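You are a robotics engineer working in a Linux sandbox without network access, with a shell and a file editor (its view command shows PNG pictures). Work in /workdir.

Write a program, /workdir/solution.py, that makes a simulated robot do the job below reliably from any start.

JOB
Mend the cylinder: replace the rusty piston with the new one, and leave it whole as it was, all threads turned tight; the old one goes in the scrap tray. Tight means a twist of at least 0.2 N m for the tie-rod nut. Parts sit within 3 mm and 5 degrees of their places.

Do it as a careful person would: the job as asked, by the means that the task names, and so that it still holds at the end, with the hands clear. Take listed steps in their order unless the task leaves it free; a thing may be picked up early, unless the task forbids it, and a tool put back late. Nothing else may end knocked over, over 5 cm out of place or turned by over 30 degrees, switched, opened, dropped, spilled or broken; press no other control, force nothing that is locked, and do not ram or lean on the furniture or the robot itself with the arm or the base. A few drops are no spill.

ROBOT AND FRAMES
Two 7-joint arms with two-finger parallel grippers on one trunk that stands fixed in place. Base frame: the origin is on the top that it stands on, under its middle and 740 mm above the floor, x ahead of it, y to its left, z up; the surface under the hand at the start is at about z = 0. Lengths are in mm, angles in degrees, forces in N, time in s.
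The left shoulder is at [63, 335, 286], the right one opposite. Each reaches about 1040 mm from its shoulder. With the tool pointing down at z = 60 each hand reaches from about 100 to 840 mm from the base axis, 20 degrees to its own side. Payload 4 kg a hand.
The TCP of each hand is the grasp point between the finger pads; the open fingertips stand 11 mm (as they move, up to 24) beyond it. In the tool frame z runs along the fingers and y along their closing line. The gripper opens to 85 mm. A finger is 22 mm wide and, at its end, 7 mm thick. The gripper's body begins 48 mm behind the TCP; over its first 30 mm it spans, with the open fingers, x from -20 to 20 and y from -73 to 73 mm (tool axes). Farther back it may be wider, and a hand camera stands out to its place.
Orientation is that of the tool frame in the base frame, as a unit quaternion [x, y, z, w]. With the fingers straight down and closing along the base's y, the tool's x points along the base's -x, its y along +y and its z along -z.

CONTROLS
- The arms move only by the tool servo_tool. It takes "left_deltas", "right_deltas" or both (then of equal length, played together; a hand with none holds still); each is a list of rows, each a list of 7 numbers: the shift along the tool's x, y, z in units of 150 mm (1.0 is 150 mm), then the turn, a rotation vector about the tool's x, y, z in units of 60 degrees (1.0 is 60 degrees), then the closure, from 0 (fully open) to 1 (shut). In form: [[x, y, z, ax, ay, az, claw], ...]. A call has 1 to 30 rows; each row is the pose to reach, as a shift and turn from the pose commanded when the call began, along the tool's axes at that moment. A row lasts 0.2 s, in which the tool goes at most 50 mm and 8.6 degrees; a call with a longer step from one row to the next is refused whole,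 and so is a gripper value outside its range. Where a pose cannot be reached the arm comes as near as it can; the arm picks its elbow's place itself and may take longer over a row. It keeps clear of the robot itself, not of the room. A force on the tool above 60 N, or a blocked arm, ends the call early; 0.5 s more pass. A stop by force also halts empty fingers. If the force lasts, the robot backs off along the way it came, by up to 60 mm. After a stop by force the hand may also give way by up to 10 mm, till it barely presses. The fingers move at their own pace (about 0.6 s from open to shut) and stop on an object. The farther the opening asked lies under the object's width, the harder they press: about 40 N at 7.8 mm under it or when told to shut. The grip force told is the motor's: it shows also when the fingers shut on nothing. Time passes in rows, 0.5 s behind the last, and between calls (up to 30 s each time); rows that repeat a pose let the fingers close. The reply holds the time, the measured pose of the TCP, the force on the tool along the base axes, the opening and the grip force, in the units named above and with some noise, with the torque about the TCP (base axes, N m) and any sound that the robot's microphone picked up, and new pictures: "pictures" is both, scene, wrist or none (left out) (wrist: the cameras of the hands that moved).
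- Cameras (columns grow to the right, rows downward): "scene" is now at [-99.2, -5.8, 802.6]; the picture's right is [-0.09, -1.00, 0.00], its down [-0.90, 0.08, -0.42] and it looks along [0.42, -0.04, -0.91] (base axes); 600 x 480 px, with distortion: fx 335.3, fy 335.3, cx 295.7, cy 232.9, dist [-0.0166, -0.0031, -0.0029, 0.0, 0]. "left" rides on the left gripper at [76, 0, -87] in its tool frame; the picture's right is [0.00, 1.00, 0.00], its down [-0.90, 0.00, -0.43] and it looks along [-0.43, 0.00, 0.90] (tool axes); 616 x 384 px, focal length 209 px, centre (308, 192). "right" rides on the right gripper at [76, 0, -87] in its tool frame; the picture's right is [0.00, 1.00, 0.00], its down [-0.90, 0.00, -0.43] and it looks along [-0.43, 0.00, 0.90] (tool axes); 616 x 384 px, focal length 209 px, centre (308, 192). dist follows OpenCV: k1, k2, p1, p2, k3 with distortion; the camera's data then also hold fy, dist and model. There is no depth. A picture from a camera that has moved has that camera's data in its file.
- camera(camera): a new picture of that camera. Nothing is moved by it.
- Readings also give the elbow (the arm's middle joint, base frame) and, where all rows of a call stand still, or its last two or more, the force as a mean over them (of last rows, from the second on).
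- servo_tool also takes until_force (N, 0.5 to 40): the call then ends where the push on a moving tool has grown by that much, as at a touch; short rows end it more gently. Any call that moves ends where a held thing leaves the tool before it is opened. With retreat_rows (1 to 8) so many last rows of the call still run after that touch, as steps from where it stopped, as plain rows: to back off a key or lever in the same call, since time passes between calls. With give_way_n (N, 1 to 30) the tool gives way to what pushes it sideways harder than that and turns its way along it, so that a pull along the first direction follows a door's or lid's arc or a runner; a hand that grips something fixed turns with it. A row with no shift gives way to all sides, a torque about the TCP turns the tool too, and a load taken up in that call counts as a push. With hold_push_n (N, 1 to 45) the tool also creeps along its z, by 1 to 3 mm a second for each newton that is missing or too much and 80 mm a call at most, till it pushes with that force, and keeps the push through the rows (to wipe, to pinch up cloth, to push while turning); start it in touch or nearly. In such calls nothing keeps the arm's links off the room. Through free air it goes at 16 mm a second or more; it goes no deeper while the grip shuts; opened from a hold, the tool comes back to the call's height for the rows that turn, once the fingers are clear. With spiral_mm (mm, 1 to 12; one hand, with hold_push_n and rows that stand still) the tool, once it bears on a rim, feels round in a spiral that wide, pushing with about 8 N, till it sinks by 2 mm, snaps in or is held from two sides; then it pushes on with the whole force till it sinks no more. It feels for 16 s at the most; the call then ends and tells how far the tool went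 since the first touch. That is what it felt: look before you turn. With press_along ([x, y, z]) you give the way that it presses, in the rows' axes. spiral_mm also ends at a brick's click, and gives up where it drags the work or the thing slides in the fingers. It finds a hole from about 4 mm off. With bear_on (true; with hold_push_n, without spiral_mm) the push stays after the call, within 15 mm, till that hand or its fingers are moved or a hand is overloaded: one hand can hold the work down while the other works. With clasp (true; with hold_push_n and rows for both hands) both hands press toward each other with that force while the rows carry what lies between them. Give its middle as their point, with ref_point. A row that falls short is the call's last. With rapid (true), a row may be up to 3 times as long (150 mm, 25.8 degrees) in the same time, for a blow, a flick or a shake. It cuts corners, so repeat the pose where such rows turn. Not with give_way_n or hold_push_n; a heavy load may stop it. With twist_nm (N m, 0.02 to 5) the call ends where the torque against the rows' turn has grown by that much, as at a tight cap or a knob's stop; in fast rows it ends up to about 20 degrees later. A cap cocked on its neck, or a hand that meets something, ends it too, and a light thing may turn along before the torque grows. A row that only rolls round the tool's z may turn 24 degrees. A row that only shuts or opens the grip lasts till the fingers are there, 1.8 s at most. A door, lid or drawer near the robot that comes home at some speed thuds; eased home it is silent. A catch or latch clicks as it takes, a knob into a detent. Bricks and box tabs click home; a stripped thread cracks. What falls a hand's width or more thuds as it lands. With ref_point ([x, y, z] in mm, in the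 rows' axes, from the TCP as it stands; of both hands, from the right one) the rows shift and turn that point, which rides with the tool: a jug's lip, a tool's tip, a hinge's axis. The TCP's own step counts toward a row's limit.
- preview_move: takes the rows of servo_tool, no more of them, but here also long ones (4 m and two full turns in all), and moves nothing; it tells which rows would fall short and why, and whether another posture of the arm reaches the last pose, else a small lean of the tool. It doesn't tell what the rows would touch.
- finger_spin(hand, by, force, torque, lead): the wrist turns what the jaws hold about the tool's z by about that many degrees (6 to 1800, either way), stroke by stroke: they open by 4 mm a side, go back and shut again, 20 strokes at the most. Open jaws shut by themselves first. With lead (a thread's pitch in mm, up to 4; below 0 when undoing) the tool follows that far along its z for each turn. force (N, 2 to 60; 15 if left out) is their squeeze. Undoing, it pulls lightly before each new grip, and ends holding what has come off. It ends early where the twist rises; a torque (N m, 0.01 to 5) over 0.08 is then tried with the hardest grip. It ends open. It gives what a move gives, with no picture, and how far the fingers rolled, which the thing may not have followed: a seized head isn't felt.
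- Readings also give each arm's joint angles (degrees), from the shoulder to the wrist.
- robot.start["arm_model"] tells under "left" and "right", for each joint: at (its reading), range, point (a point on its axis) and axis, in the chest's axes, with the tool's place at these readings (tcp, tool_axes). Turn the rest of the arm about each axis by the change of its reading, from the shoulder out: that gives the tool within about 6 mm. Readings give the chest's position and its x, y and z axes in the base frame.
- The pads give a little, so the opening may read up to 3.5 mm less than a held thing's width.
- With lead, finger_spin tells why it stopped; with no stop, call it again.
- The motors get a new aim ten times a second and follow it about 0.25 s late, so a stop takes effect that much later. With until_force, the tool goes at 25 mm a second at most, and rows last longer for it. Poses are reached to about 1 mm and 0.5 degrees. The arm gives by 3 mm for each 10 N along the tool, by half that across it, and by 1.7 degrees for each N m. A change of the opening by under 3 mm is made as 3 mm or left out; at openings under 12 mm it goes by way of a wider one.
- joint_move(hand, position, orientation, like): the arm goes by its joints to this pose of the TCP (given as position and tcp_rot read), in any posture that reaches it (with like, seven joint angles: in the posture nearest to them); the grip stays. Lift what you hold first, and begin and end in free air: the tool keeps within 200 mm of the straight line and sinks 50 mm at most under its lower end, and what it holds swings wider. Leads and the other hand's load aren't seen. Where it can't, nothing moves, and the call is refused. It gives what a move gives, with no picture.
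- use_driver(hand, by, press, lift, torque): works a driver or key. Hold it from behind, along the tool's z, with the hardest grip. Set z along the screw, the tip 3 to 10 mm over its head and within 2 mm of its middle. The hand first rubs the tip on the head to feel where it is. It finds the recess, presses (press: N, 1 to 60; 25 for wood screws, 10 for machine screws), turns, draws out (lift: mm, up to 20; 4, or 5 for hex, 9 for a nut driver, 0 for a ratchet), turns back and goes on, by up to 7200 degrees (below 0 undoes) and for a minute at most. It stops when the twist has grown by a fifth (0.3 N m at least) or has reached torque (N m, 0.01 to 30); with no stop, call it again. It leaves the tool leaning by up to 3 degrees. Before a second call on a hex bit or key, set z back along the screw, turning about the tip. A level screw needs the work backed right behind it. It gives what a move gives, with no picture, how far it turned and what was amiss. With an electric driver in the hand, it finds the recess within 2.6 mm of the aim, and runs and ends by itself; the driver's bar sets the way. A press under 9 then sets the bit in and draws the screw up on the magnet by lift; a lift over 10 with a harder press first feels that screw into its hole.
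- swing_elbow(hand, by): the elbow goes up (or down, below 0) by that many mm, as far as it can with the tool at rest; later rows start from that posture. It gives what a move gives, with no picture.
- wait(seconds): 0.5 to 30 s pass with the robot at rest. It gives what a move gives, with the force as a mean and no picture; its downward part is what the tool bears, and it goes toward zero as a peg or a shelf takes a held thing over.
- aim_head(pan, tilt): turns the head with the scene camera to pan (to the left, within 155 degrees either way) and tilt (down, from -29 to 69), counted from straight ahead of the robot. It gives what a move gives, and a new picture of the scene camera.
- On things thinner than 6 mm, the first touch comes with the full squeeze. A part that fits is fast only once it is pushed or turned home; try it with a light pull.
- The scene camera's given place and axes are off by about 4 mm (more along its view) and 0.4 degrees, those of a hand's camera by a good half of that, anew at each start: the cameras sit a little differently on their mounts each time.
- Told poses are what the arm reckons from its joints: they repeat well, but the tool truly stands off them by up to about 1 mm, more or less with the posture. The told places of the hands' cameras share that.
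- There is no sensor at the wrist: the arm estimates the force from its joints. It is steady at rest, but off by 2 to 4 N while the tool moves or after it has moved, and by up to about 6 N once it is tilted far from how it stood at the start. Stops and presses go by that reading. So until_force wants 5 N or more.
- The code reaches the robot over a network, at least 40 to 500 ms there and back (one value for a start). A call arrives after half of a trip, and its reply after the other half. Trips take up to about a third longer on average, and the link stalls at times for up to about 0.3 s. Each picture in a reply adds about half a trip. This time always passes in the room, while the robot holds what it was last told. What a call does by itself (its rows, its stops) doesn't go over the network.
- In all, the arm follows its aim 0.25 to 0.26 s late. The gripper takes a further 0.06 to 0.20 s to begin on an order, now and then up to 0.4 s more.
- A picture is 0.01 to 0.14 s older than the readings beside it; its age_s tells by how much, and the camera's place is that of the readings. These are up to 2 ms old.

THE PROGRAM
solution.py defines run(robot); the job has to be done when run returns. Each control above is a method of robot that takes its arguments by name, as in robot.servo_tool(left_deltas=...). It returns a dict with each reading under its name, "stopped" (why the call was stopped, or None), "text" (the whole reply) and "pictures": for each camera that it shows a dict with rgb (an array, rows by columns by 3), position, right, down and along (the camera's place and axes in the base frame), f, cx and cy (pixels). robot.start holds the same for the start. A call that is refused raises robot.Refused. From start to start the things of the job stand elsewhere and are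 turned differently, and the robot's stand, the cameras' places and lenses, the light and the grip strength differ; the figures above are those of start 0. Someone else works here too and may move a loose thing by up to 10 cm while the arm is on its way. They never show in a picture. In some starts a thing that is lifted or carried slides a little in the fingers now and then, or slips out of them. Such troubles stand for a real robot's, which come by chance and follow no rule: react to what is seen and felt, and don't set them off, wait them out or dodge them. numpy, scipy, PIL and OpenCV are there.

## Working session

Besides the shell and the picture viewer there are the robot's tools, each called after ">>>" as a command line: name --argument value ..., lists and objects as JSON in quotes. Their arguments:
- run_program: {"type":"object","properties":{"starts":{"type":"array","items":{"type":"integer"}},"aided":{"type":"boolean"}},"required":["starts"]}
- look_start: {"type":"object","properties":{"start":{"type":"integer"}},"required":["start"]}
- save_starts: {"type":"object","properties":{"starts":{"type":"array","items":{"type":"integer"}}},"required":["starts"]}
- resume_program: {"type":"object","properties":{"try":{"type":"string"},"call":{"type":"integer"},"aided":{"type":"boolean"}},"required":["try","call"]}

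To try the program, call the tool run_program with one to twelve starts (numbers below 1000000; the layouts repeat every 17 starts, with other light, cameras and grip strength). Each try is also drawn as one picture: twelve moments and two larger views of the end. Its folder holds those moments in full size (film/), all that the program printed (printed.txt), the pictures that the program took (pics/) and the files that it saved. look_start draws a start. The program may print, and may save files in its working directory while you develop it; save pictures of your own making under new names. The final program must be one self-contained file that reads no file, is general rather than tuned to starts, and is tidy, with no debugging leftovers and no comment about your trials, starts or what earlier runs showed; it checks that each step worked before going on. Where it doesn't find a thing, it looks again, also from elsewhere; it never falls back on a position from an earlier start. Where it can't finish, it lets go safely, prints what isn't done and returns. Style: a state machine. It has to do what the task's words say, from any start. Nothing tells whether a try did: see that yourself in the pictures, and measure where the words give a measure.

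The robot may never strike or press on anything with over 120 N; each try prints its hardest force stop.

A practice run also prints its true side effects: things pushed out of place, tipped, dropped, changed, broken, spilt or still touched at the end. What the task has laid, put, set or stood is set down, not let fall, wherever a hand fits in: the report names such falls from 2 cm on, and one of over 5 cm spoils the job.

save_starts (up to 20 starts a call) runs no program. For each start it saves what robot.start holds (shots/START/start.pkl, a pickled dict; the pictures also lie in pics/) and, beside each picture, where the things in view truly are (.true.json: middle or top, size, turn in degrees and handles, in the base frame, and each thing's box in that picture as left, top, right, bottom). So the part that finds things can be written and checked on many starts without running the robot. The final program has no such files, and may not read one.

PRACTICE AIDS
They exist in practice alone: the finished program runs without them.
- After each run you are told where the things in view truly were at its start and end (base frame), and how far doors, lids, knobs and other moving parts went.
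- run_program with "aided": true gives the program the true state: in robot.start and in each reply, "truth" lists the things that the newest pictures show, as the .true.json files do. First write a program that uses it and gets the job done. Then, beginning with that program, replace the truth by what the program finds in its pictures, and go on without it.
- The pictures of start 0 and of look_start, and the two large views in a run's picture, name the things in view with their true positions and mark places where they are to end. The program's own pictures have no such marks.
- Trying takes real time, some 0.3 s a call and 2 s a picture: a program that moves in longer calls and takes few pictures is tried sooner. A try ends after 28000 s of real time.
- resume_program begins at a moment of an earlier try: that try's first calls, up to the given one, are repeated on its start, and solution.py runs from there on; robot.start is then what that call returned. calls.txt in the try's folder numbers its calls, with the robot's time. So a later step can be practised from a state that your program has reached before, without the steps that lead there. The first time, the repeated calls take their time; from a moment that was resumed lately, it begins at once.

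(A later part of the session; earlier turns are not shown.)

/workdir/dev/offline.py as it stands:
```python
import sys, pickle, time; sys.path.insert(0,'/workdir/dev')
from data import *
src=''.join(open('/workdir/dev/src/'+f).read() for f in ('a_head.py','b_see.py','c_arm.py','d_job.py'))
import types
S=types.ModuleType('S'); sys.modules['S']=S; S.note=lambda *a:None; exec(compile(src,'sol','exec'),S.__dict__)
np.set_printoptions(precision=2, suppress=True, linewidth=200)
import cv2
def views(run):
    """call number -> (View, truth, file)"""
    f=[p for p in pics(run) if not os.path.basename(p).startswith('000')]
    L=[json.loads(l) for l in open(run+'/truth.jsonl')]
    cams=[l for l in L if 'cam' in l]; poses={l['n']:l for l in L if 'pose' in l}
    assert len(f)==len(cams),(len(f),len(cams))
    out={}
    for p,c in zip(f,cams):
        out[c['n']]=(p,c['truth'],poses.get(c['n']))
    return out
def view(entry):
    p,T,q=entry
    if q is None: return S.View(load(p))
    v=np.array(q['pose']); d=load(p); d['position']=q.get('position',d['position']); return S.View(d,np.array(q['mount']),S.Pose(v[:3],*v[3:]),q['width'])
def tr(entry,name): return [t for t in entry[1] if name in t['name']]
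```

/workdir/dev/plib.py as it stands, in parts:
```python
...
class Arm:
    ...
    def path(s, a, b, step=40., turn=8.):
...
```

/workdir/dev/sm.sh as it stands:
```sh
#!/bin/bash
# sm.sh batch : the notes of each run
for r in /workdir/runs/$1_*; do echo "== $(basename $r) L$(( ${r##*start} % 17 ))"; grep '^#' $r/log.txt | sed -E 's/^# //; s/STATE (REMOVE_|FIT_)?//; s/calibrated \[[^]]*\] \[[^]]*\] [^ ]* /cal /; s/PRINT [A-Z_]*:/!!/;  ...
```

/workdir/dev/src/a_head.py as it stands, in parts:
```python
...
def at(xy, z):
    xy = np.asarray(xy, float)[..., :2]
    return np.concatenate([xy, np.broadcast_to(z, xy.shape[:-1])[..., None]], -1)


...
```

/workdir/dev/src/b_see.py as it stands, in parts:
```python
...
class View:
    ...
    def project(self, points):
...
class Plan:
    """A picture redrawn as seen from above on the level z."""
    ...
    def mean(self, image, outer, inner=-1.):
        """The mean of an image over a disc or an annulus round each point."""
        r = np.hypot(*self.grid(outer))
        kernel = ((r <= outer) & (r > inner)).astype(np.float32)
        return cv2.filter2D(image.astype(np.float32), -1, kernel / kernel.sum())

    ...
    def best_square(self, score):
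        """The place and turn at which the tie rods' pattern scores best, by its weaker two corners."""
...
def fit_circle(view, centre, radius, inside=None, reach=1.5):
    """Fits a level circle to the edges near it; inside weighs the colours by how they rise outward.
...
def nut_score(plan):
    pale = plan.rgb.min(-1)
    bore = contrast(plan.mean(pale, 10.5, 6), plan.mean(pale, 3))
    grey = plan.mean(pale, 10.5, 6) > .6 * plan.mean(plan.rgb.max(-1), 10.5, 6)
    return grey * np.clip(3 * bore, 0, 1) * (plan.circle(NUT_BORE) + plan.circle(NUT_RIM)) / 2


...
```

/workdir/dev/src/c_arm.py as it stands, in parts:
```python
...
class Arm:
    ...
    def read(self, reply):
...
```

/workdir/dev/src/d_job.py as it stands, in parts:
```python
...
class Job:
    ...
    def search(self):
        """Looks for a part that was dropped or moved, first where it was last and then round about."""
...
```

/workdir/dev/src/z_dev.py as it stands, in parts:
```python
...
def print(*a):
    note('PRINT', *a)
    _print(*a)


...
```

View /tmp/leaf.png

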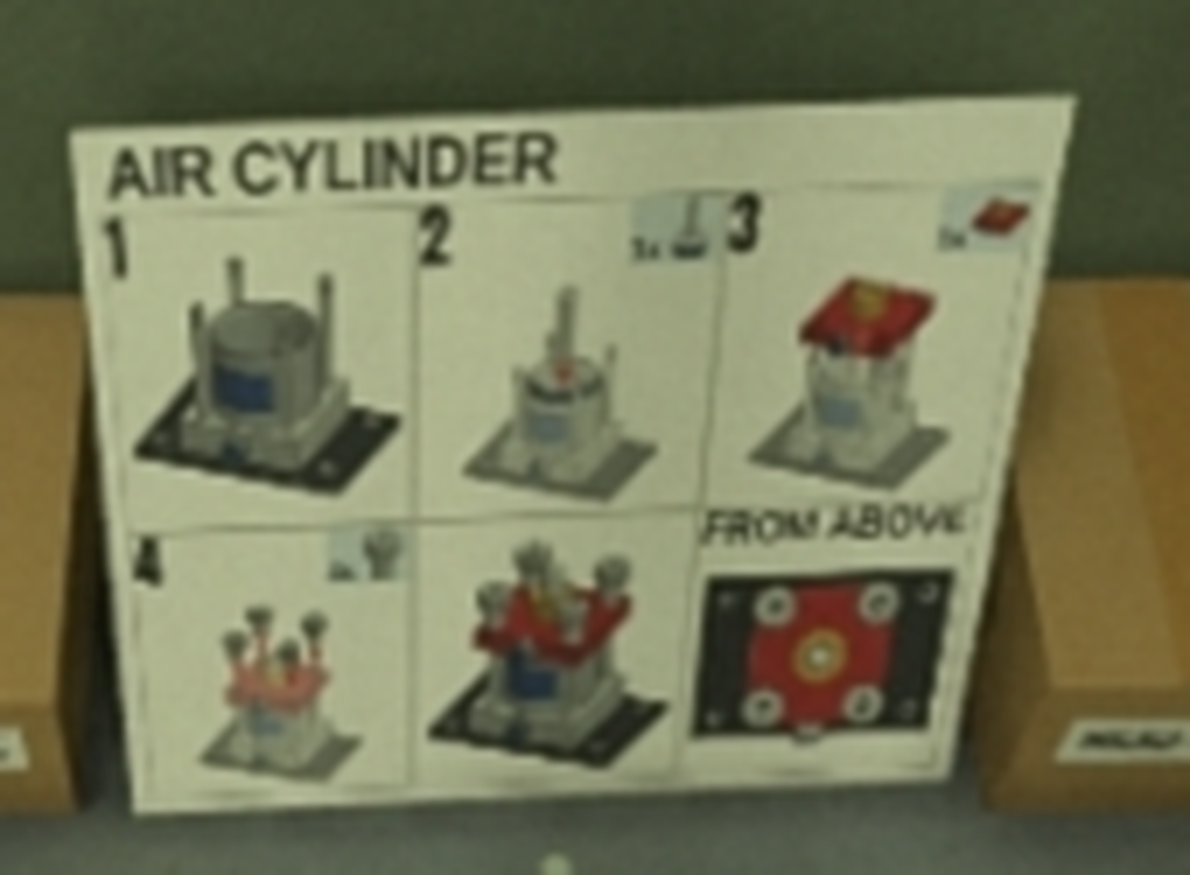

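>>> run_program --starts '[68,69,70,71,73,74,75,76,77,78,79,80]' --aided true

```text
start 68: the program ran to its end; ended at 301 s after 194 calls; force stops 0; side effects: none; picture: runs/019_start68/film.png
truly, at the start (base frame, mm): new piston middle [184.0, -280.0, 50.0], turned 142.0 degrees; cylinder head middle [247.0, -111.0, 92.0], turned -90.0 degrees; tie-rod nut middle [223.0, -80.0, 108.0], turned -90.0 degrees; tie-rod nut middle [223.0, -142.0, 108.0], turned -90.0 degrees; tie-rod nut middle [285.0, -80.0, 108.0], turned -90.0 degrees; tie-rod nut middle [285.0, -142.0, 108.0], turned -90.0 degrees; rusty piston middle [254.0, -111.0, 80.0], turned -90.0 degrees; scrap tray top [224.0, 152.0, 4.0], turned -62.0 degrees; cylinder leaflet middle [582.0, -112.0, 133.0], turned -93.0 degrees; stock carton middle [599.0, 206.0, 45.0], turned -91.0 degrees; black solenoid middle [369.0, -371.0, 16.0], turned -93.0 degrees; green solenoid middle [389.0, -491.0, 16.0], turned -99.0 degrees; stock carton middle [599.0, -428.0, 50.0], turned -90.0 degrees
truly, at the end (base frame, mm): new piston middle [184.0, -280.0, 50.0], turned 142.0 degrees; cylinder head middle [247.0, -111.0, 92.0], turned -90.0 degrees; tie-rod nut middle [223.0, -80.0, 108.0], turned -90.0 degrees; tie-rod nut middle [223.0, -142.0, 108.0], turned -90.0 degrees; tie-rod nut middle [285.0, -80.0, 108.0], turned -90.0 degrees; tie-rod nut middle [285.0, -142.0, 108.0], turned -90.0 degrees; rusty piston middle [254.0, -111.0, 80.0], turned -90.0 degrees; scrap tray top [224.0, 152.0, 4.0], turned -62.0 degrees; green solenoid middle [389.0, -491.0, 16.0], turned -99.0 degrees; black solenoid middle [369.0, -371.0, 16.0], turned -93.0 degrees
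MEASURE: the nuts are not seen well enough
MEASURE: the cylinder is not there
MEASURE: the nuts are not seen well enough
MEASURE: the nuts are not seen well enough
MEASURE: the cylinder is not there
MEASURE: the nuts are not seen well enough
MEASURE: the nuts are not seen well enough
MEASURE: the cylinder is not there
MEASURE: the nuts are not seen well enough
MEASURE: the nuts are not seen well enough
Not done: MEASURE

start 69: the program ran to its end; ended at 371 s after 255 calls; force stops 0; side effects: none; picture: runs/019_start69/film.png
truly, at the start (base frame, mm): new piston middle [242.0, -327.0, 50.0], turned 109.0 degrees; cylinder head middle [247.0, -161.0, 92.0], turned -90.0 degrees; tie-rod nut middle [223.0, -130.0, 108.0], turned -90.0 degrees; tie-rod nut middle [223.0, -192.0, 108.0], turned -90.0 degrees; tie-rod nut middle [285.0, -130.0, 108.0], turned -90.0 degrees; tie-rod nut middle [285.0, -192.0, 108.0], turned -90.0 degrees; rusty piston middle [254.0, -161.0, 80.0], turned -90.0 degrees; scrap tray top [265.0, 108.0, 4.0], turned -105.0 degrees; cylinder leaflet middle [548.0, -161.0, 133.0], turned -90.0 degrees; stock carton middle [599.0, 156.0, 45.0], turned -91.0 degrees; green solenoid middle [389.0, -541.0, 16.0], turned -99.0 degrees; stock carton middle [599.0, -658.0, 65.0], turned -90.0 degrees; stock carton middle [599.0, -478.0, 50.0], turned -90.0 degrees; black solenoid middle [369.0, -421.0, 16.0], turned -93.0 degrees; stock carton middle [599.0, 336.0, 60.0], turned -90.0 degrees; scrap tray middle [265.0, 108.0, 15.0], turned -105.0 degrees
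truly, at the end (base frame, mm): new piston middle [242.0, -327.0, 50.0], turned 109.0 degrees; cylinder head middle [247.0, -161.0, 92.0], turned -90.0 degrees; tie-rod nut middle [223.0, -130.0, 108.0], turned -90.0 degrees; tie-rod nut middle [223.0, -192.0, 108.0], turned -90.0 degrees; tie-rod nut middle [285.0, -130.0, 108.0], turned -90.0 degrees; tie-rod nut middle [285.0, -192.0, 108.0], turned -90.0 degrees; rusty piston middle [254.0, -161.0, 80.0], turned -90.0 degrees; scrap tray top [265.0, 108.0, 4.0], turned -105.0 degrees; green solenoid middle [389.0, -541.0, 16.0], turned -99.0 degrees; black solenoid middle [369.0, -421.0, 16.0], turned -93.0 degrees
MEASURE: the nuts are not seen well enough
MEASURE: the nuts are not seen well enough
MEASURE: the nuts are not seen well enough
MEASURE: the nuts are not seen well enough
MEASURE: the nuts are not seen well enough
MEASURE: the nuts are not seen well enough
MEASURE: the nuts are not seen well enough
MEASURE: the nuts are not seen well enough
MEASURE: the nuts are not seen well enough
MEASURE: the nuts are not seen well enough
Not done: SURVEY

start 70: the program ran to its end; ended at 1089 s after 555 calls; force stops 0; side effects: none; picture: runs/019_start70/film.png
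truly, at the start (base frame, mm): new piston middle [171.0, 392.0, 50.0], turned 16.0 degrees; cylinder head middle [153.0, 211.0, 92.0], turned 90.0 degrees; tie-rod nut middle [177.0, 180.0, 108.0], turned 90.0 degrees; tie-rod nut middle [177.0, 242.0, 108.0], turned 90.0 degrees; tie-rod nut middle [115.0, 180.0, 108.0], turned 90.0 degrees; tie-rod nut middle [115.0, 242.0, 108.0], turned 90.0 degrees; rusty piston middle [146.0, 211.0, 80.0], turned 90.0 degrees; scrap tray top [183.0, -94.0, 4.0], turned 54.0 degrees; scrap tray middle [183.0, -94.0, 15.0], turned 54.0 degrees
truly, at the end (base frame, mm): new piston middle [147.0, 211.0, 80.0], turned -23.0 degrees; cylinder head middle [153.0, 212.0, 92.0], turned 90.0 degrees; tie-rod nut middle [351.0, -28.0, 14.0], turned 30.0 degrees; tie-rod nut middle [177.0, 242.0, 108.0], turned -147.0 degrees; tie-rod nut middle [115.0, 180.0, 115.0], turned -11.0 degrees; tie-rod nut middle [350.0, 45.0, 14.0], turned -98.0 degrees; rusty piston middle [175.0, -89.0, 54.0], turned 74.0 degrees; scrap tray top [183.0, -94.0, 4.0], turned 54.0 degrees; cylinder leaflet middle [-159.0, 215.0, 133.0], turned 89.0 degrees; scrap tray middle [183.0, -94.0, 15.0], turned 54.0 degrees; black solenoid middle [31.0, 471.0, 16.0], turned 87.0 degrees; stock carton middle [-199.0, -106.0, 45.0], turned 89.0 degrees; green solenoid middle [11.0, 591.0, 16.0], turned 81.0 degrees
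REMOVE_NUT: the arm falls short
FIT_PISTON: the arm falls short
FIT_NUT: the arm falls short
FIT_NUT: the arm falls short
FIT_NUT: the arm falls short
FIT_NUT: the arm falls short
FIT_NUT: the arm falls short
FIT_NUT: the arm falls short
FIT_NUT: the arm falls short
FIT_NUT: the arm falls short
ne 1218, in run
    self.arm.park()
    ~~~~~~~~~~~~~^^
  File "solution.py", line 624, in park
    self.move(*self.way(Pose(np.array([280., 540. * self.side, 390.]), 0.), 300), opening=85)
    ~~~~~~~~~^^^^^^^^^^^^^^^^^^^^^^^^^^^^^^^^^^^^^^^^^^^^^^^^^^^^^^^^^^^^^^^^^^^^^^^^^^^^^^^^
  File "solution.py", line 570, in move
    self.play([(pose, opening or self.opening) for pose in poses[1:]])
    ~~~~~~~~~^^^^^^^^^^^^^^^^^^^^^^^^^^^^^^^^^^^^^^^^^^^^^^^^^^^^^^^^^
  File "solution.py", line 558, in play
    raise Hindered(stopped or 'the arm falls short')
<run_path>.Hindered: the arm falls short

start 71: the program ran to its end; ended at 284 s after 222 calls; force stops 0; side effects: none; picture: runs/019_start71/film.png
truly, at the start (base frame, mm): new piston middle [384.0, 25.0, 50.0], turned -171.0 degrees; cylinder head middle [247.0, 39.0, 92.0], turned -90.0 degrees; tie-rod nut middle [223.0, 70.0, 108.0], turned -90.0 degrees; tie-rod nut middle [223.0, 8.0, 108.0], turned -90.0 degrees; tie-rod nut middle [285.0, 70.0, 108.0], turned -90.0 degrees; tie-rod nut middle [285.0, 8.0, 108.0], turned -90.0 degrees; rusty piston middle [254.0, 39.0, 80.0], turned -90.0 degrees; scrap tray top [274.0, 376.0, 4.0], turned -127.0 degrees; cylinder leaflet middle [541.0, 40.0, 133.0], turned -89.0 degrees; stock carton middle [599.0, 536.0, 60.0], turned -90.0 degrees; stock carton middle [599.0, 356.0, 45.0], turned -91.0 degrees; scrap tray middle [274.0, 376.0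, 15.0], turned -127.0 degrees; black solenoid middle [369.0, -221.0, 16.0], turned -93.0 degrees
truly, at the end (base frame, mm): new piston middle [384.0, 25.0, 50.0], turned -171.0 degrees; cylinder head middle [247.0, 39.0, 92.0], turned -90.0 degrees; tie-rod nut middle [223.0, 70.0, 108.0], turned -90.0 degrees; tie-rod nut middle [223.0, 8.0, 108.0], turned -90.0 degrees; tie-rod nut middle [351.0, 112.0, 12.0], turned -72.0 degrees; tie-rod nut middle [285.0, 8.0, 108.0], turned -90.0 degrees; rusty piston middle [254.0, 39.0, 80.0], turned -90.0 degrees; scrap tray top [274.0, 376.0, 4.0], turned -127.0 degrees; scrap tray middle [274.0, 376.0, 15.0], turned -127.0 degrees; green solenoid middle [389.0, -341.0, 16.0], turned -99.0 degrees
REMOVE_NUT: the part has slipped out of the fingers
SEARCH: the nut is not to be found
SEARCH: the nut is not to be found
SEARCH: the nut is not to be found
SEARCH: the nut is not to be found
SEARCH: the nut is not to be found
SEARCH: the nut is not to be found
SEARCH: the nut is not to be found
SEARCH: the nut is not to be found
SEARCH: the nut is not to be found
Not done: SEARCH

start 73: the program ran to its end; ended at 1522 s after 618 calls; force stops 0; side effects: none; picture: runs/019_start73/film.png
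truly, at the start (base frame, mm): new piston middle [356.0, -35.0, 50.0], turned 1.0 degrees; cylinder head middle [247.0, -161.0, 92.0], turned -90.0 degrees; tie-rod nut middle [223.0, -130.0, 108.0], turned -90.0 degrees; tie-rod nut middle [223.0, -192.0, 108.0], turned -90.0 degrees; tie-rod nut middle [285.0, -130.0, 108.0], turned -90.0 degrees; tie-rod nut middle [285.0, -192.0, 108.0], turned -90.0 degrees; rusty piston middle [254.0, -161.0, 80.0], turned -90.0 degrees; scrap tray top [185.0, 169.0, 4.0], turned -90.0 degrees; cylinder leaflet middle [529.0, -160.0, 133.0], turned -92.0 degrees; black solenoid middle [369.0, -421.0, 16.0], turned -93.0 degrees; stock carton middle [599.0, -478.0, 50.0], turned -89.0 degrees; green solenoid middle [389.0, -541.0, 16.0], turned -99.0 degrees; stock carton middle [599.0, 156.0, 45.0], turned -91.0 degrees; scrap tray middle [185.0, 169.0, 15.0], turned -90.0 degrees; stock carton middle [599.0, -658.0, 65.0], turned -90.0 degrees
truly, at the end (base frame, mm): new piston middle [254.0, -161.0, 80.0], turned -16.0 degrees; cylinder head middle [247.0, -161.0, 92.0], turned -90.0 degrees; tie-rod nut middle [223.0, -130.0, 108.0], turned -82.0 degrees; tie-rod nut middle [223.0, -192.0, 108.0], turned -112.0 degrees; tie-rod nut middle [285.0, -130.0, 108.0], turned 148.0 degrees; tie-rod nut middle [285.0, -192.0, 108.0], turned 38.0 degrees; rusty piston middle [198.0, 146.0, 54.0], turned -74.0 degrees; scrap tray top [185.0, 169.0, 4.0], turned -90.0 degrees; green solenoid middle [389.0, -541.0, 16.0], turned -99.0 degrees; black solenoid middle [369.0, -421.0, 16.0], turned -93.0 degrees
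The cylinder is mended.

start 74: the program ran to its end; ended at 596 s after 291 calls; force stops 0; side effects: none; picture: runs/019_start74/film.png
truly, at the start (base frame, mm): new piston middle [108.0, -124.0, 50.0], turned 68.0 degrees; cylinder head middle [197.0, 39.0, 92.0], turned -90.0 degrees; tie-rod nut middle [173.0, 70.0, 108.0], turned -90.0 degrees; tie-rod nut middle [173.0, 8.0, 108.0], turned -90.0 degrees; tie-rod nut middle [235.0, 70.0, 108.0], turned -90.0 degrees; tie-rod nut middle [235.0, 8.0, 108.0], turned -90.0 degrees; rusty piston middle [204.0, 39.0, 80.0], turned -90.0 degrees; scrap tray top [220.0, 299.0, 4.0], turned -96.0 degrees; cylinder leaflet middle [511.0, 39.0, 133.0], turned -92.0 degrees; stock carton middle [549.0, 356.0, 45.0], turned -91.0 degrees; stock carton middle [549.0, 536.0, 60.0], turned -89.0 degrees; black solenoid middle [319.0, -221.0, 16.0], turned -93.0 degrees; scrap tray middle [220.0, 299.0, 15.0], turned -96.0 degrees; stock carton middle [549.0, -278.0, 50.0], turned -89.0 degrees
truly, at the end (base frame, mm): new piston middle [108.0, -124.0, 50.0], turned 68.0 degrees; cylinder head middle [197.0, 39.0, 92.0], turned -90.0 degrees; tie-rod nut middle [277.0, -153.0, 14.0], turned -114.0 degrees; tie-rod nut middle [301.0, -79.0, 14.0], turned -143.0 degrees; tie-rod nut middle [229.0, -105.0, 14.0], turned 109.0 degrees; tie-rod nut middle [235.0, 8.0, 108.0], turned -90.0 degrees; rusty piston middle [204.0, 39.0, 80.0], turned -90.0 degrees; scrap tray top [220.0, 299.0, 4.0], turned -96.0 degrees; stock carton middle [549.0, 536.0, 60.0], turned -89.0 degrees; stock carton middle [549.0, -458.0, 65.0], turned -90.0 degrees; green solenoid middle [339.0, -341.0, 16.0],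 turned -99.0 degrees; stock carton middle [549.0, -656.0, 60.0], turned -89.0 degrees
MEASURE: the nuts are not seen well enough
MEASURE: the nuts are not seen well enough
MEASURE: the nuts are not seen well enough
MEASURE: the cylinder is not there
MEASURE: the nuts are not seen well enough
MEASURE: the nuts are not seen well enough
REMOVE_NUT: there is no room for a nut
REMOVE_NUT: there is no room for a nut
REMOVE_NUT: there is no room for a nut
REMOVE_NUT: there is no room for a nut
Not done: REMOVE_NUT

start 75: the program ran to its end; ended at 195 s after 133 calls; force stops 0; side effects: none; picture: runs/019_start75/film.png
truly, at the start (base frame, mm): new piston middle [299.0, -286.0, 50.0], turned 129.0 degrees; cylinder head middle [247.0, -111.0, 92.0], turned -90.0 degrees; tie-rod nut middle [223.0, -80.0, 108.0], turned -90.0 degrees; tie-rod nut middle [223.0, -142.0, 108.0], turned -90.0 degrees; tie-rod nut middle [285.0, -80.0, 108.0], turned -90.0 degrees; tie-rod nut middle [285.0, -142.0, 108.0], turned -90.0 degrees; rusty piston middle [254.0, -111.0, 80.0], turned -90.0 degrees; scrap tray top [227.0, 198.0, 4.0], turned -77.0 degrees; stock carton middle [599.0, -428.0, 50.0], turned -89.0 degrees; stock carton middle [599.0, -608.0, 65.0], turned -90.0 degrees; green solenoid middle [389.0, -491.0, 16.0], turned -99.0 degrees; black solenoid middle [369.0, -371.0, 16.0], turned -93.0 degrees; cylinder leaflet middle [570.0, -114.0, 133.0], turned -91.0 degrees; stock carton middle [599.0, 206.0, 45.0], turned -91.0 degrees; stock carton middle [599.0, -806.0, 60.0], turned -89.0 degrees
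truly, at the end (base frame, mm): new piston middle [299.0, -286.0, 50.0], turned 129.0 degrees; cylinder head middle [247.0, -111.0, 92.0], turned -90.0 degrees; tie-rod nut middle [223.0, -80.0, 108.0], turned -90.0 degrees; tie-rod nut middle [223.0, -142.0, 108.0], turned -90.0 degrees; tie-rod nut middle [285.0, -80.0, 108.0], turned -90.0 degrees; tie-rod nut middle [285.0, -142.0, 108.0], turned -90.0 degrees; rusty piston middle [254.0, -111.0, 80.0], turned -90.0 degrees; scrap tray top [227.0, 198.0, 4.0], turned -77.0 degrees; green solenoid middle [389.0, -491.0, 16.0], turned -99.0 degrees; black solenoid middle [369.0, -371.0, 16.0], turned -93.0 degrees
MEASURE: the cylinder is not there
MEASURE: the cylinder is not there
MEASURE: the nuts are not seen well enough
MEASURE: the cylinder is not there
MEASURE: the cylinder is not there
MEASURE: the cylinder is not there
MEASURE: the cylinder is not there
MEASURE: the nuts are not seen well enough
MEASURE: the cylinder is not there
MEASURE: the nuts are not seen well enough
Not done: SURVEY

start 76: the program ran to its end; ended at 1532 s after 660 calls; force stops 0; side effects: none; picture: runs/019_start76/film.png
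truly, at the start (base frame, mm): new piston middle [242.0, -370.0, 50.0], turned 86.0 degrees; cylinder head middle [247.0, -161.0, 92.0], turned -90.0 degrees; tie-rod nut middle [223.0, -130.0, 108.0], turned -90.0 degrees; tie-rod nut middle [223.0, -192.0, 108.0], turned -90.0 degrees; tie-rod nut middle [285.0, -130.0, 108.0], turned -90.0 degrees; tie-rod nut middle [285.0, -192.0, 108.0], turned -90.0 degrees; rusty piston middle [254.0, -161.0, 80.0], turned -90.0 degrees; scrap tray top [180.0, 54.0, 4.0], turned -103.0 degrees; green solenoid middle [389.0, -541.0, 16.0], turned -99.0 degrees; cylinder leaflet middle [548.0, -161.0, 133.0], turned -90.0 degrees; black solenoid middle [369.0, -421.0, 16.0], turned -93.0 degrees; stock carton middle [599.0, -478.0, 50.0], turned -90.0 degrees; stock carton middle [599.0, -658.0, 65.0], turned -90.0 degrees; stock carton middle [599.0, 156.0, 45.0], turned -91.0 degrees
truly, at the end (base frame, mm): new piston middle [254.0, -161.0, 80.0], turned 93.0 degrees; cylinder head middle [247.0, -161.0, 92.0], turned -90.0 degrees; tie-rod nut middle [223.0, -130.0, 108.0], turned -83.0 degrees; tie-rod nut middle [223.0, -192.0, 108.0], turned -1.0 degrees; tie-rod nut middle [285.0, -130.0, 108.0], turned -57.0 degrees; tie-rod nut middle [285.0, -192.0, 108.0], turned -78.0 degrees; rusty piston middle [178.0, 52.0, 54.0], turned -89.0 degrees; scrap tray top [180.0, 54.0, 4.0], turned -103.0 degrees; green solenoid middle [389.0, -541.0, 16.0], turned -99.0 degrees; black solenoid middle [369.0, -421.0, 16.0], turned -93.0 degrees
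REMOVE_NUT: the arm falls short
FIT_HEAD: the part has slipped out of the fingers
The cylinder is mended.

start 77: the program ran to its end; ended at 1431 s after 615 calls; force stops 0; side effects: none; picture: runs/019_start77/film.png
truly, at the start (base frame, mm): new piston middle [359.0, -107.0, 50.0], turned 142.0 degrees; cylinder head middle [247.0, -211.0, 92.0], turned -90.0 degrees; tie-rod nut middle [223.0, -180.0, 108.0], turned -90.0 degrees; tie-rod nut middle [223.0, -242.0, 108.0], turned -90.0 degrees; tie-rod nut middle [285.0, -180.0, 108.0], turned -90.0 degrees; tie-rod nut middle [285.0, -242.0, 108.0], turned -90.0 degrees; rusty piston middle [254.0, -211.0, 80.0], turned -90.0 degrees; scrap tray top [165.0, 74.0, 4.0], turned -79.0 degrees; green solenoid middle [389.0, -591.0, 16.0], turned -99.0 degrees; stock carton middle [599.0, -708.0, 65.0], turned -90.0 degrees; stock carton middle [599.0, -528.0, 50.0], turned -89.0 degrees; black solenoid middle [369.0, -471.0, 16.0], turned -93.0 degrees; cylinder leaflet middle [543.0, -212.0, 133.0], turned -92.0 degrees; stock carton middle [599.0, -906.0, 60.0], turned -89.0 degrees; stock carton middle [599.0, 106.0, 45.0], turned -91.0 degrees
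truly, at the end (base frame, mm): new piston middle [254.0, -211.0, 80.0], turned 128.0 degrees; cylinder head middle [247.0, -210.0, 92.0], turned -90.0 degrees; tie-rod nut middle [223.0, -180.0, 108.0], turned 171.0 degrees; tie-rod nut middle [223.0, -242.0, 108.0], turned -152.0 degrees; tie-rod nut middle [285.0, -180.0, 108.0], turned -90.0 degrees; tie-rod nut middle [285.0, -242.0, 108.0], turned -76.0 degrees; rusty piston middle [155.0, 69.0, 54.0], turned -89.0 degrees; scrap tray top [165.0, 74.0, 4.0], turned -79.0 degrees; black solenoid middle [369.0, -471.0, 16.0], turned -93.0 degrees; green solenoid middle [389.0, -591.0, 16.0], turned -99.0 degrees
FIT_NUT: the nut is not where it was
The cylinder is mended.

start 78: the program ran to its end; ended at 1482 s after 659 calls; force stops 0; side effects: none; picture: runs/019_start78/film.png
truly, at the start (base frame, mm): new piston middle [137.0, -231.0, 50.0], turned 143.0 degrees; cylinder head middle [247.0, -11.0, 92.0], turned -90.0 degrees; tie-rod nut middle [223.0, 20.0, 108.0], turned -90.0 degrees; tie-rod nut middle [223.0, -42.0, 108.0], turned -90.0 degrees; tie-rod nut middle [285.0, 20.0, 108.0], turned -90.0 degrees; tie-rod nut middle [285.0, -42.0, 108.0], turned -90.0 degrees; rusty piston middle [254.0, -11.0, 80.0], turned -90.0 degrees; scrap tray top [259.0, 308.0, 4.0], turned -54.0 degrees; stock carton middle [599.0, 306.0, 45.0], turned -91.0 degrees; stock carton middle [599.0, 486.0, 60.0], turned -90.0 degrees; cylinder leaflet middle [548.0, -11.0, 133.0], turned -90.0 degrees; scrap tray middle [259.0, 308.0, 15.0], turned -54.0 degrees; black solenoid middle [369.0, -271.0, 16.0], turned -93.0 degrees
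truly, at the end (base frame, mm): new piston middle [254.0, -11.0, 80.0], turned 87.0 degrees; cylinder head middle [247.0, -10.0, 92.0], turned -90.0 degrees; tie-rod nut middle [223.0, 20.0, 108.0], turned -82.0 degrees; tie-rod nut middle [223.0, -42.0, 108.0], turned -75.0 degrees; tie-rod nut middle [285.0, 20.0, 108.0], turned -49.0 degrees; tie-rod nut middle [285.0, -42.0, 108.0], turned -79.0 degrees; rusty piston middle [299.0, 290.0, 54.0], turned -39.0 degrees; scrap tray top [259.0, 308.0, 4.0], turned -54.0 degrees; green solenoid middle [389.0, -391.0, 16.0], turned -99.0 degrees
The cylinder is mended.

start 79: the program ran to its end; ended at 718 s after 272 calls; force stops 0; side effects: none; picture: runs/019_start79/film.png
truly, at the start (base frame, mm): new piston middle [96.0, -223.0, 50.0], turned -8.0 degrees; cylinder head middle [247.0, -111.0, 92.0], turned -90.0 degrees; tie-rod nut middle [223.0, -80.0, 108.0], turned -90.0 degrees; tie-rod nut middle [223.0, -142.0, 108.0], turned -90.0 degrees; tie-rod nut middle [285.0, -80.0, 108.0], turned -90.0 degrees; tie-rod nut middle [285.0, -142.0, 108.0], turned -90.0 degrees; rusty piston middle [254.0, -111.0, 80.0], turned -90.0 degrees; scrap tray top [227.0, 234.0, 4.0], turned -105.0 degrees; cylinder leaflet middle [501.0, -111.0, 133.0], turned -89.0 degrees; stock carton middle [599.0, 206.0, 45.0], turned -91.0 degrees; black solenoid middle [369.0, -371.0, 16.0], turned -93.0 degrees; green solenoid middle [389.0, -491.0, 16.0], turned -99.0 degrees; stock carton middle [599.0, -428.0, 50.0], turned -89.0 degrees; stock carton middle [599.0, 386.0, 60.0], turned -89.0 degrees
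truly, at the end (base frame, mm): new piston middle [96.0, -222.0, 50.0], turned -7.0 degrees; cylinder head middle [176.0, 47.0, 18.0], turned -107.0 degrees; tie-rod nut middle [291.0, -243.0, 14.0], turned -159.0 degrees; tie-rod nut middle [195.0, -242.0, 14.0], turned -99.0 degrees; tie-rod nut middle [243.0, -290.0, 14.0], turned -88.0 degrees; black solenoid middle [369.0, -371.0, 16.0], turned -93.0 degrees; green solenoid middle [389.0, -491.0, 16.0], turned -99.0 degrees; cylinder leaflet middle [501.0, -111.0, 133.0], turned -89.0 degrees
FIT_PISTON: the arm falls short
FIT_PISTON: the arm falls short
FIT_PISTON: the arm falls short
FIT_PISTON: the arm falls short
FIT_PISTON: the arm falls short
FIT_PISTON: the arm falls short
FIT_PISTON: the arm falls short
FIT_PISTON: the arm falls short
FIT_PISTON: the arm falls short
FIT_PISTON: the arm falls short
ne 1218, in run
    self.arm.park()
    ~~~~~~~~~~~~~^^
  File "solution.py", line 624, in park
    self.move(*self.way(Pose(np.array([280., 540. * self.side, 390.]), 0.), 300), opening=85)
    ~~~~~~~~~^^^^^^^^^^^^^^^^^^^^^^^^^^^^^^^^^^^^^^^^^^^^^^^^^^^^^^^^^^^^^^^^^^^^^^^^^^^^^^^^
  File "solution.py", line 570, in move
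    self.play([(pose, opening or self.opening) for pose in poses[1:]])
    ~~~~~~~~~^^^^^^^^^^^^^^^^^^^^^^^^^^^^^^^^^^^^^^^^^^^^^^^^^^^^^^^^^
  File "solution.py", line 558, in play
    raise Hindered(stopped or 'the arm falls short')
<run_path>.Hindered: the arm falls short

start 80: the program ran to its end; ended at 497 s after 307 calls; force stops 0; side effects: none; picture: runs/019_start80/film.png
truly, at the start (base frame, mm): new piston middle [287.0, -173.0, 50.0], turned 52.0 degrees; cylinder head middle [247.0, -11.0, 92.0], turned -90.0 degrees; tie-rod nut middle [223.0, 20.0, 108.0], turned -90.0 degrees; tie-rod nut middle [223.0, -42.0, 108.0], turned -90.0 degrees; tie-rod nut middle [285.0, 20.0, 108.0], turned -90.0 degrees; tie-rod nut middle [285.0, -42.0, 108.0], turned -90.0 degrees; rusty piston middle [254.0, -11.0, 80.0], turned -90.0 degrees; scrap tray top [297.0, 215.0, 4.0], turned -74.0 degrees; cylinder leaflet middle [548.0, -11.0, 133.0], turned -90.0 degrees; scrap tray middle [297.0, 215.0, 15.0], turned -74.0 degrees; black solenoid middle [369.0, -271.0, 16.0], turned -93.0 degrees; stock carton middle [599.0, 306.0, 45.0], turned -91.0 degrees; stock carton middle [599.0, -328.0, 50.0], turned -89.0 degrees; green solenoid middle [389.0, -391.0, 16.0], turned -99.0 degrees; stock carton middle [599.0, 486.0, 60.0], turned -89.0 degrees
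truly, at the end (base frame, mm): new piston middle [287.0, -173.0, 50.0], turned 52.0 degrees; cylinder head middle [247.0, -11.0, 92.0], turned -90.0 degrees; tie-rod nut middle [16.0, -180.0, 14.0], turned -112.0 degrees; tie-rod nut middle [336.0, 397.0, 14.0], turned -39.0 degrees; tie-rod nut middle [207.0, -240.0, 14.0], turned 139.0 degrees; tie-rod nut middle [285.0, -42.0, 108.0], turned -90.0 degrees; rusty piston middle [254.0, -11.0, 80.0], turned -90.0 degrees; scrap tray top [297.0, 215.0, 4.0], turned -74.0 degrees; green solenoid middle [389.0, -391.0, 16.0], turned -99.0 degrees
REMOVE_NUT: there is no room for a nut
REMOVE_NUT: there is no room for a nut
REMOVE_NUT: there is no room for a nut
REMOVE_NUT: there is no room for a nut
REMOVE_NUT: there is no room for a nut
REMOVE_NUT: there is no room for a nut
REMOVE_NUT: there is no room for a nut
REMOVE_NUT: there is no room for a nut
REMOVE_NUT: there is no room for a nut
REMOVE_NUT: there is no room for a nut
Not done: REMOVE_NUT
```

```bash
cd /workdir; W=700 dev/sm.sh 019 | grep -A1 -E "start(73|76|77|78)"|cut -c1-10 >/dev/null; for s in 73 76 77 78; do grep -E '^# (yaws|spun|hold|tight|nuts|PRINT)' runs/019_start$s/log.txt | sed -E 's/^# //; s/np.float64//g; s/(\.[0-9])[0-9]+/\1/g' | tr '\n' ' '; echo; grep finge runs/019_start$s/log.txt | grep -o "rolled.*" | tr '\n' ' '; echo; done
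python3 - <<'E'
exec(open('/workdir/dev/offline.py').read())
ims=[]
for s in (68,69,74,75):
    V=views(f'runs/019_start{s}')
    ks=sorted(V)[3:9]
    row=[]
    for k in ks:
        v=view(V[k]); nuts=[t['centre'] for t in tr(V[k],'nut')]
        c=np.mean(nuts,0) if nuts else np.array([254,-111,108])
        plan=S.Plan(v,c,122,90); sc=plan.best_square(S.nut_score(plan))
        sh=[S.fit_circle(v,S.at(n,122),S.NUT_BORE,S.DARK)[2] for n in nuts]
        print(s,k,round(v.pose.z) if v.pose else None,round(sc[0],2),np.round(sh,2))
        u=v.project(S.at(c,122)).astype(int); im=np.pad(v.picture['rgb'],((100,100),(100,100),(0,0)))[u[1]+20:u[1]+180,u[0]+20:u[0]+180]
        row.append(cv2.resize(im,(240,240),interpolation=cv2.INTER_CUBIC))
    ims.append(np.hstack(row))
cv2.imwrite('/tmp/m.png',np.vstack(ims)[...,::-1])
E
```

```text
hold [[-0.0 -0.2]] hold [[-0.2 -0.1] [ 0.2 -0.1]] hold [[-0.5 -0.2]] tight -68.0 hold [[ 0.7 -0.4]] tight -48.4 hold [[ 0.2 -0.3]] tight -74.2 hold [[-0.2  -0.7]] tight -91.0 yaws 148.0 -110.0 -81.0 39.0 tight -85.8 tight -107.5 tight -109.4 tight -159.5 yaws 148.0 -106.0 -81.0 38.0 spun 148.0 -112.0 -82.0 38.0 nuts [(0.3), (0.1), (0.2), (0.3)] PRINT The cylinder is mended. 
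rolled: 10.0 | strokes: 2 rolled: 1.0 | strokes: 2 rolled: 60.0 | strokes: 1 rolled: 1.0 | strokes: 2 
PRINT REMOVE_NUT: the arm falls short hold [[1.9 1.0]] PRINT FIT_HEAD: the part has slipped out of the fingers hold [[ 0.6 -0.1] [ 0.5 -0.8]] hold [[ 0.2 -0.1 ]] tight -72.4 hold [[ 0.0 -0.1]] tight -198.4 hold [[-1.1 -0.1]] tight -86.1 hold [[-1.0 -0.0]] tight -72.6 yaws -58.0 5.0 -83.0 -76.0 tight -84.3 tight -79.7 tight -95.8 tight -108.1 yaws -58.0 0.0 -83.0 -76.0 spun -57.0 -1.0 -83.0 -78.0 nuts [(0.0), (0.0), (0.0), (0.1)] PRINT The cylinder is mended. 
rolled: 2.0 | strokes: 2 rolled: 2.0 | strokes: 2 rolled: 0.0 | strokes: 2 rolled: 0.0 | strokes: 2 
hold [[ 0.9 -0.2]] hold [[ 0.4  0.0] [ 0.0 -0.6]] hold [[-0.0 -0.4]] tight -83.2 hold [[-0.2 -0.4]] tight -50.7 PRINT FIT_NUT: the nut is not where it was hold [[-0.8 -0.4]] tight -66.7 hold [[-0.4 -0.7]] tight -71.5 yaws -90.0 -150.0 171.0 -75.0 tight -89.1 tight -298.1 tight -80.8 tight -104.2 yaws -90.0 -155.0 171.0 -76.0 spun -90.0 -152.0 171.0 -76.0 nuts [(0.2), (0.2), (0.2), (0.2)] PRINT The cylinder is mended. 
rolled: 1.0 | strokes: 2 rolled: 1.0 | strokes: 2 rolled: 2.0 | strokes: 2 rolled: 1.0 | strokes: 2 
hold [[-0.6  0.1]] hold [[ 0.3  0.5] [ 0.1 -0.1]] hold [[ 0.5 -0.1]] tight -57.1 hold [[-0.3 -0.0]] tight -86.8 hold [[ 0.2 -0.4]] tight -80.9 hold [[ 0.3 -0.1]] tight -84.9 yaws -49.0 -71.0 -79.0 -78.0 tight -81.0 tight -102.0 tight -440.3 tight -189.0 yaws -49.0 -74.0 -82.0 -79.0 spun -49.0 -75.0 -82.0 -79.0 nuts [(0.2), (0.3), (0.1), (0.1)] PRINT The cylinder is mended. 
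rolled: 10.0 | strokes: 2 rolled: 21.0 | strokes: 2 rolled: 1.0 | strokes: 2 rolled: 2.0 | strokes: 2 
68 10 320 0.73 [1.   0.4  1.   0.46]
68 14 240 0.52 [1.   0.31 1.   0.38]
68 17 170 0.16 [0.33 1.   0.4  0.94]
68 20 170 0.21 [0.   0.31 1.   1.  ]
68 23 170 0.22 [1.   0.   1.   0.25]
68 26 170 0.15 [1.   1.   0.31 0.  ]
69 11 320 0.82 [1. 1. 1. 1.]
69 15 240 0.66 [1. 1. 1. 1.]
69 18 170 0.3 [1.   1.   0.46 1.  ]
69 21 171 0.31 [0. 1. 1. 1.]
69 24 170 0.31 [1. 0. 1. 1.]
69 27 170 0.41 [1.   1.   1.   0.56]
74 10 321 0.59 [1. 1. 1. 1.]
74 14 240 0.44 [1.   1.   0.92 0.98]
74 17 170 0.53 [1. 1. 1. 1.]
74 20 170 0.37 [0. 1. 1. 1.]
74 23 170 0.22 [0.98 0.   1.   1.  ]
74 26 170 0.34 [1.   1.   1.   0.35]
75 10 319 0.29 [0.94 0.71 0.29 0.88]
75 15 320 0.38 [0.75 1.   1.   0.96]
75 22 None 0.74 [1. 1. 1. 1.]
75 23 390 0.0 [0. 0. 0. 0.]
75 24 390 0.59 [1.   1.   0.98 1.  ]
75 27 320 0.38 [1.   0.88 0.73 0.96]
```

View /tmp/m.png

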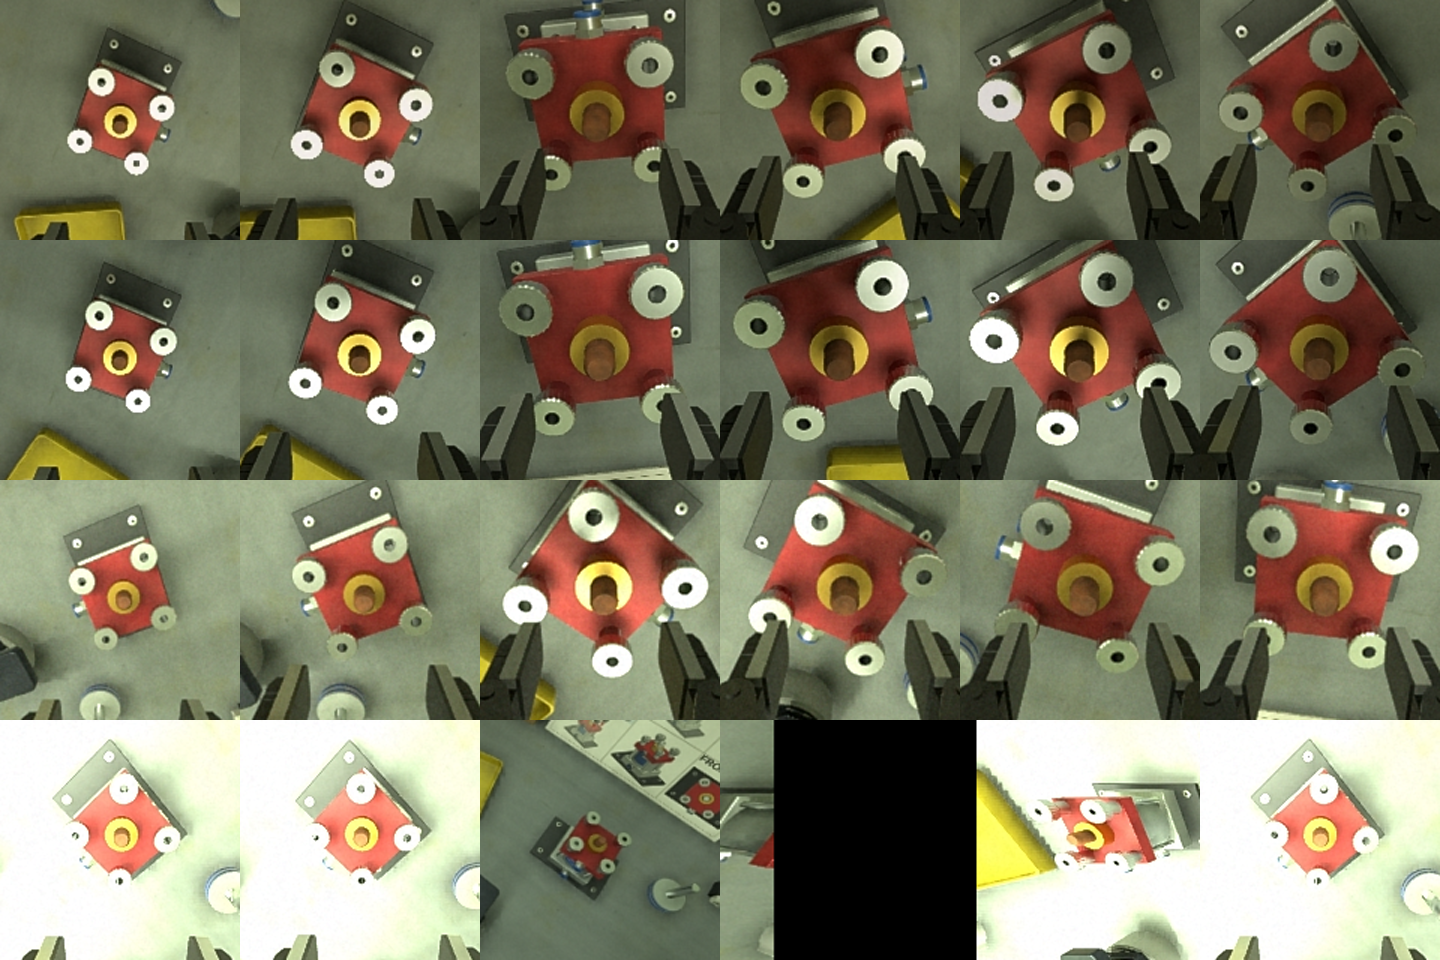

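```bash
cd /workdir; ls shots | tr '\n' ' '; python3 - <<'E'
import glob, numpy as np, cv2, re, os
R={}
for d in glob.glob('/workdir/runs/*/pics')+glob.glob('/workdir/shots/*/pics'):
    s=int(re.search(r'(\d+)/pics',d).group(1))
    if s in R or not os.path.exists(d+'/000_left.png'): continue
    R[s]=[]
    for c in ('scene','left','right'):
        im=cv2.imread(f'{d}/000_{c}.png'); top=im[:220] if c!='scene' else im
        R[s].append((np.median(top),(top.max(-1)>=250).mean()))
print(len(R))
a=np.array([R[s] for s in R]); 
for k in range(3): print(np.percentile(a[:,k,0],[0,2,10,25,50,75,90,95,98,100]).round(), np.percentile(a[:,k,1],[50,75,90,95,98,100]).round(2))
print([(s,[int(x[0]) for x in R[s]],[round(x[1],2) for x in R[s]]) for s in sorted(R) if max(x[1] for x in R[s])>.15 or min(x[0] for x in R[s])<55])
E
```

```text
0 1 10 11 12 13 14 15 16 2 3 4 5 6 7 8 9 63
[ 63.  65.  74.  77.  82.  86.  92.  96.  97. 101.] [0.   0.   0.   0.   0.02 0.02]
[ 75.  77.  86.  94. 101. 112. 122. 125. 128. 128.] [0.   0.   0.01 0.02 0.02 0.04]
[ 76.  77.  83.  91.  95. 103. 117. 128. 136. 248.] [0.   0.   0.01 0.01 0.05 0.72]
[(75, [86, 100, 248], [np.float64(0.0), np.float64(0.0), np.float64(0.72)])]
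```

```bash
cd /workdir; python3 - <<'E'
import cv2, numpy as np, glob
d='runs/019_start75/pics/'
fs=['000_right.png','000_left.png']+sorted(f.split('/')[-1] for f in glob.glob(d+'0*_right.png'))[1:3]
ims=[cv2.imread(d+f) for f in fs]
cv2.imwrite('/tmp/m.png',np.vstack([np.hstack(ims[:2]),np.hstack(ims[2:4])]))
E
cat runs/019_start75/pics/000_right.json | tr -d '\n ' | cut -c1-600
```

```text
{"position":[430.8,-442.3,375.3],"right":[-0.0016,1.0,-0.0014],"down":[0.9017,0.002,0.4323],"along":[0.4323,-0.0007,-0.9017],"f":209.2,"cx":308.0,"cy":192.0,"age_s":0.049}
```

View /tmp/m.png

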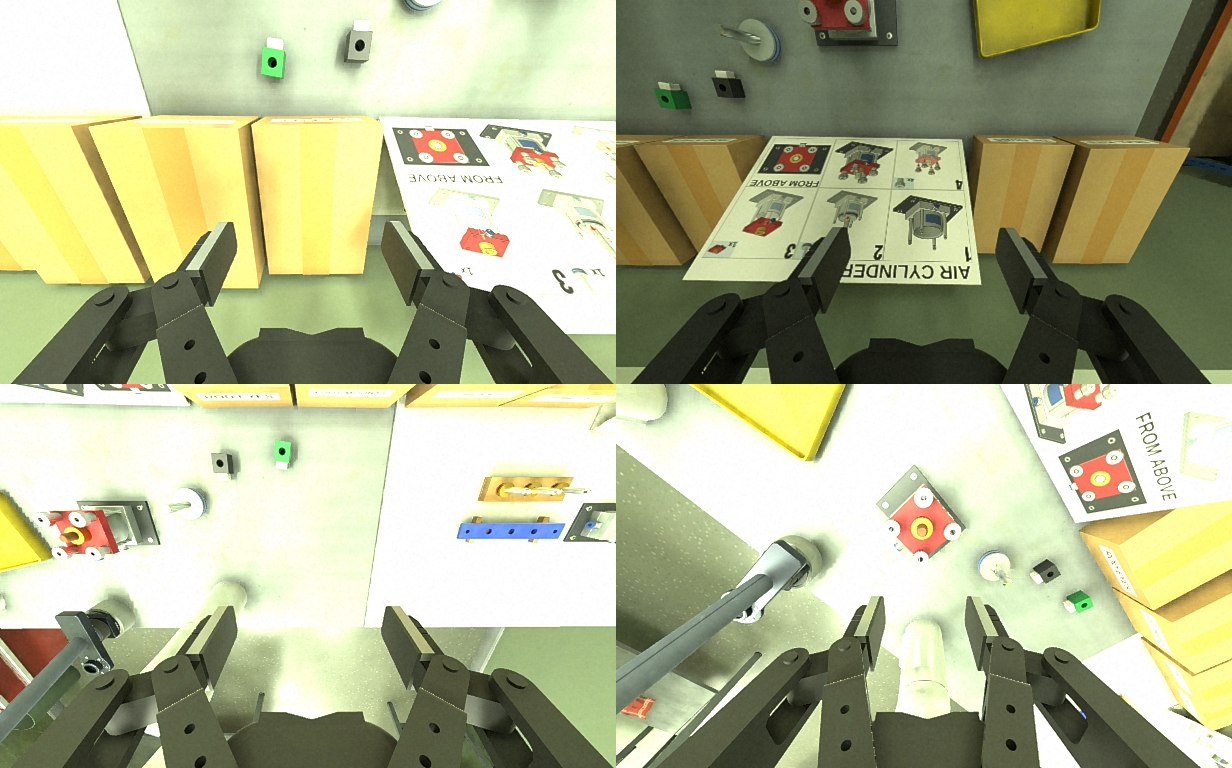

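>>> save_starts --starts '[100,101,102,103,104,105,106,107,108,109,110,111,112,113,114,115,116,117,118,119]'

```text
shots/100: start.pkl, pics/000_scene.true.json, pics/000_right.true.json, pics/000_left.true.json
shots/101: start.pkl, pics/000_scene.true.json, pics/000_right.true.json, pics/000_left.true.json
shots/102: start.pkl, pics/000_scene.true.json, pics/000_right.true.json, pics/000_left.true.json
shots/103: start.pkl, pics/000_scene.true.json, pics/000_right.true.json, pics/000_left.true.json
shots/104: start.pkl, pics/000_scene.true.json, pics/000_right.true.json, pics/000_left.true.json
shots/105: start.pkl, pics/000_scene.true.json, pics/000_right.true.json, pics/000_left.true.json
shots/106: start.pkl, pics/000_scene.true.json, pics/000_right.true.json, pics/000_left.true.json
shots/107: start.pkl, pics/000_scene.true.json, pics/000_right.true.json, pics/000_left.true.json
shots/108: start.pkl, pics/000_scene.true.json, pics/000_right.true.json, pics/000_left.true.json
shots/109: start.pkl, pics/000_scene.true.json, pics/000_right.true.json, pics/000_left.true.json
shots/110: start.pkl, pics/000_scene.true.json, pics/000_right.true.json, pics/000_left.true.json
shots/111: start.pkl, pics/000_scene.true.json, pics/000_right.true.json, pics/000_left.true.json
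shots/112: start.pkl, pics/000_scene.true.json, pics/000_right.true.json, pics/000_left.true.json
shots/113: start.pkl, pics/000_scene.true.json, pics/000_right.true.json, pics/000_left.true.json
shots/114: start.pkl, pics/000_scene.true.json, pics/000_right.true.json, pics/000_left.true.json
shots/115: start.pkl, pics/000_scene.true.json, pics/000_right.true.json, pics/000_left.true.json
shots/116: start.pkl, pics/000_scene.true.json, pics/000_right.true.json, pics/000_left.true.json
shots/117: start.pkl, pics/000_scene.true.json, pics/000_right.true.json, pics/000_left.true.json
shots/118: start.pkl, pics/000_scene.true.json, pics/000_right.true.json, pics/000_left.true.json
shots/119: start.pkl, pics/000_scene.true.json, pics/000_right.true.json, pics/000_left.true.json
```

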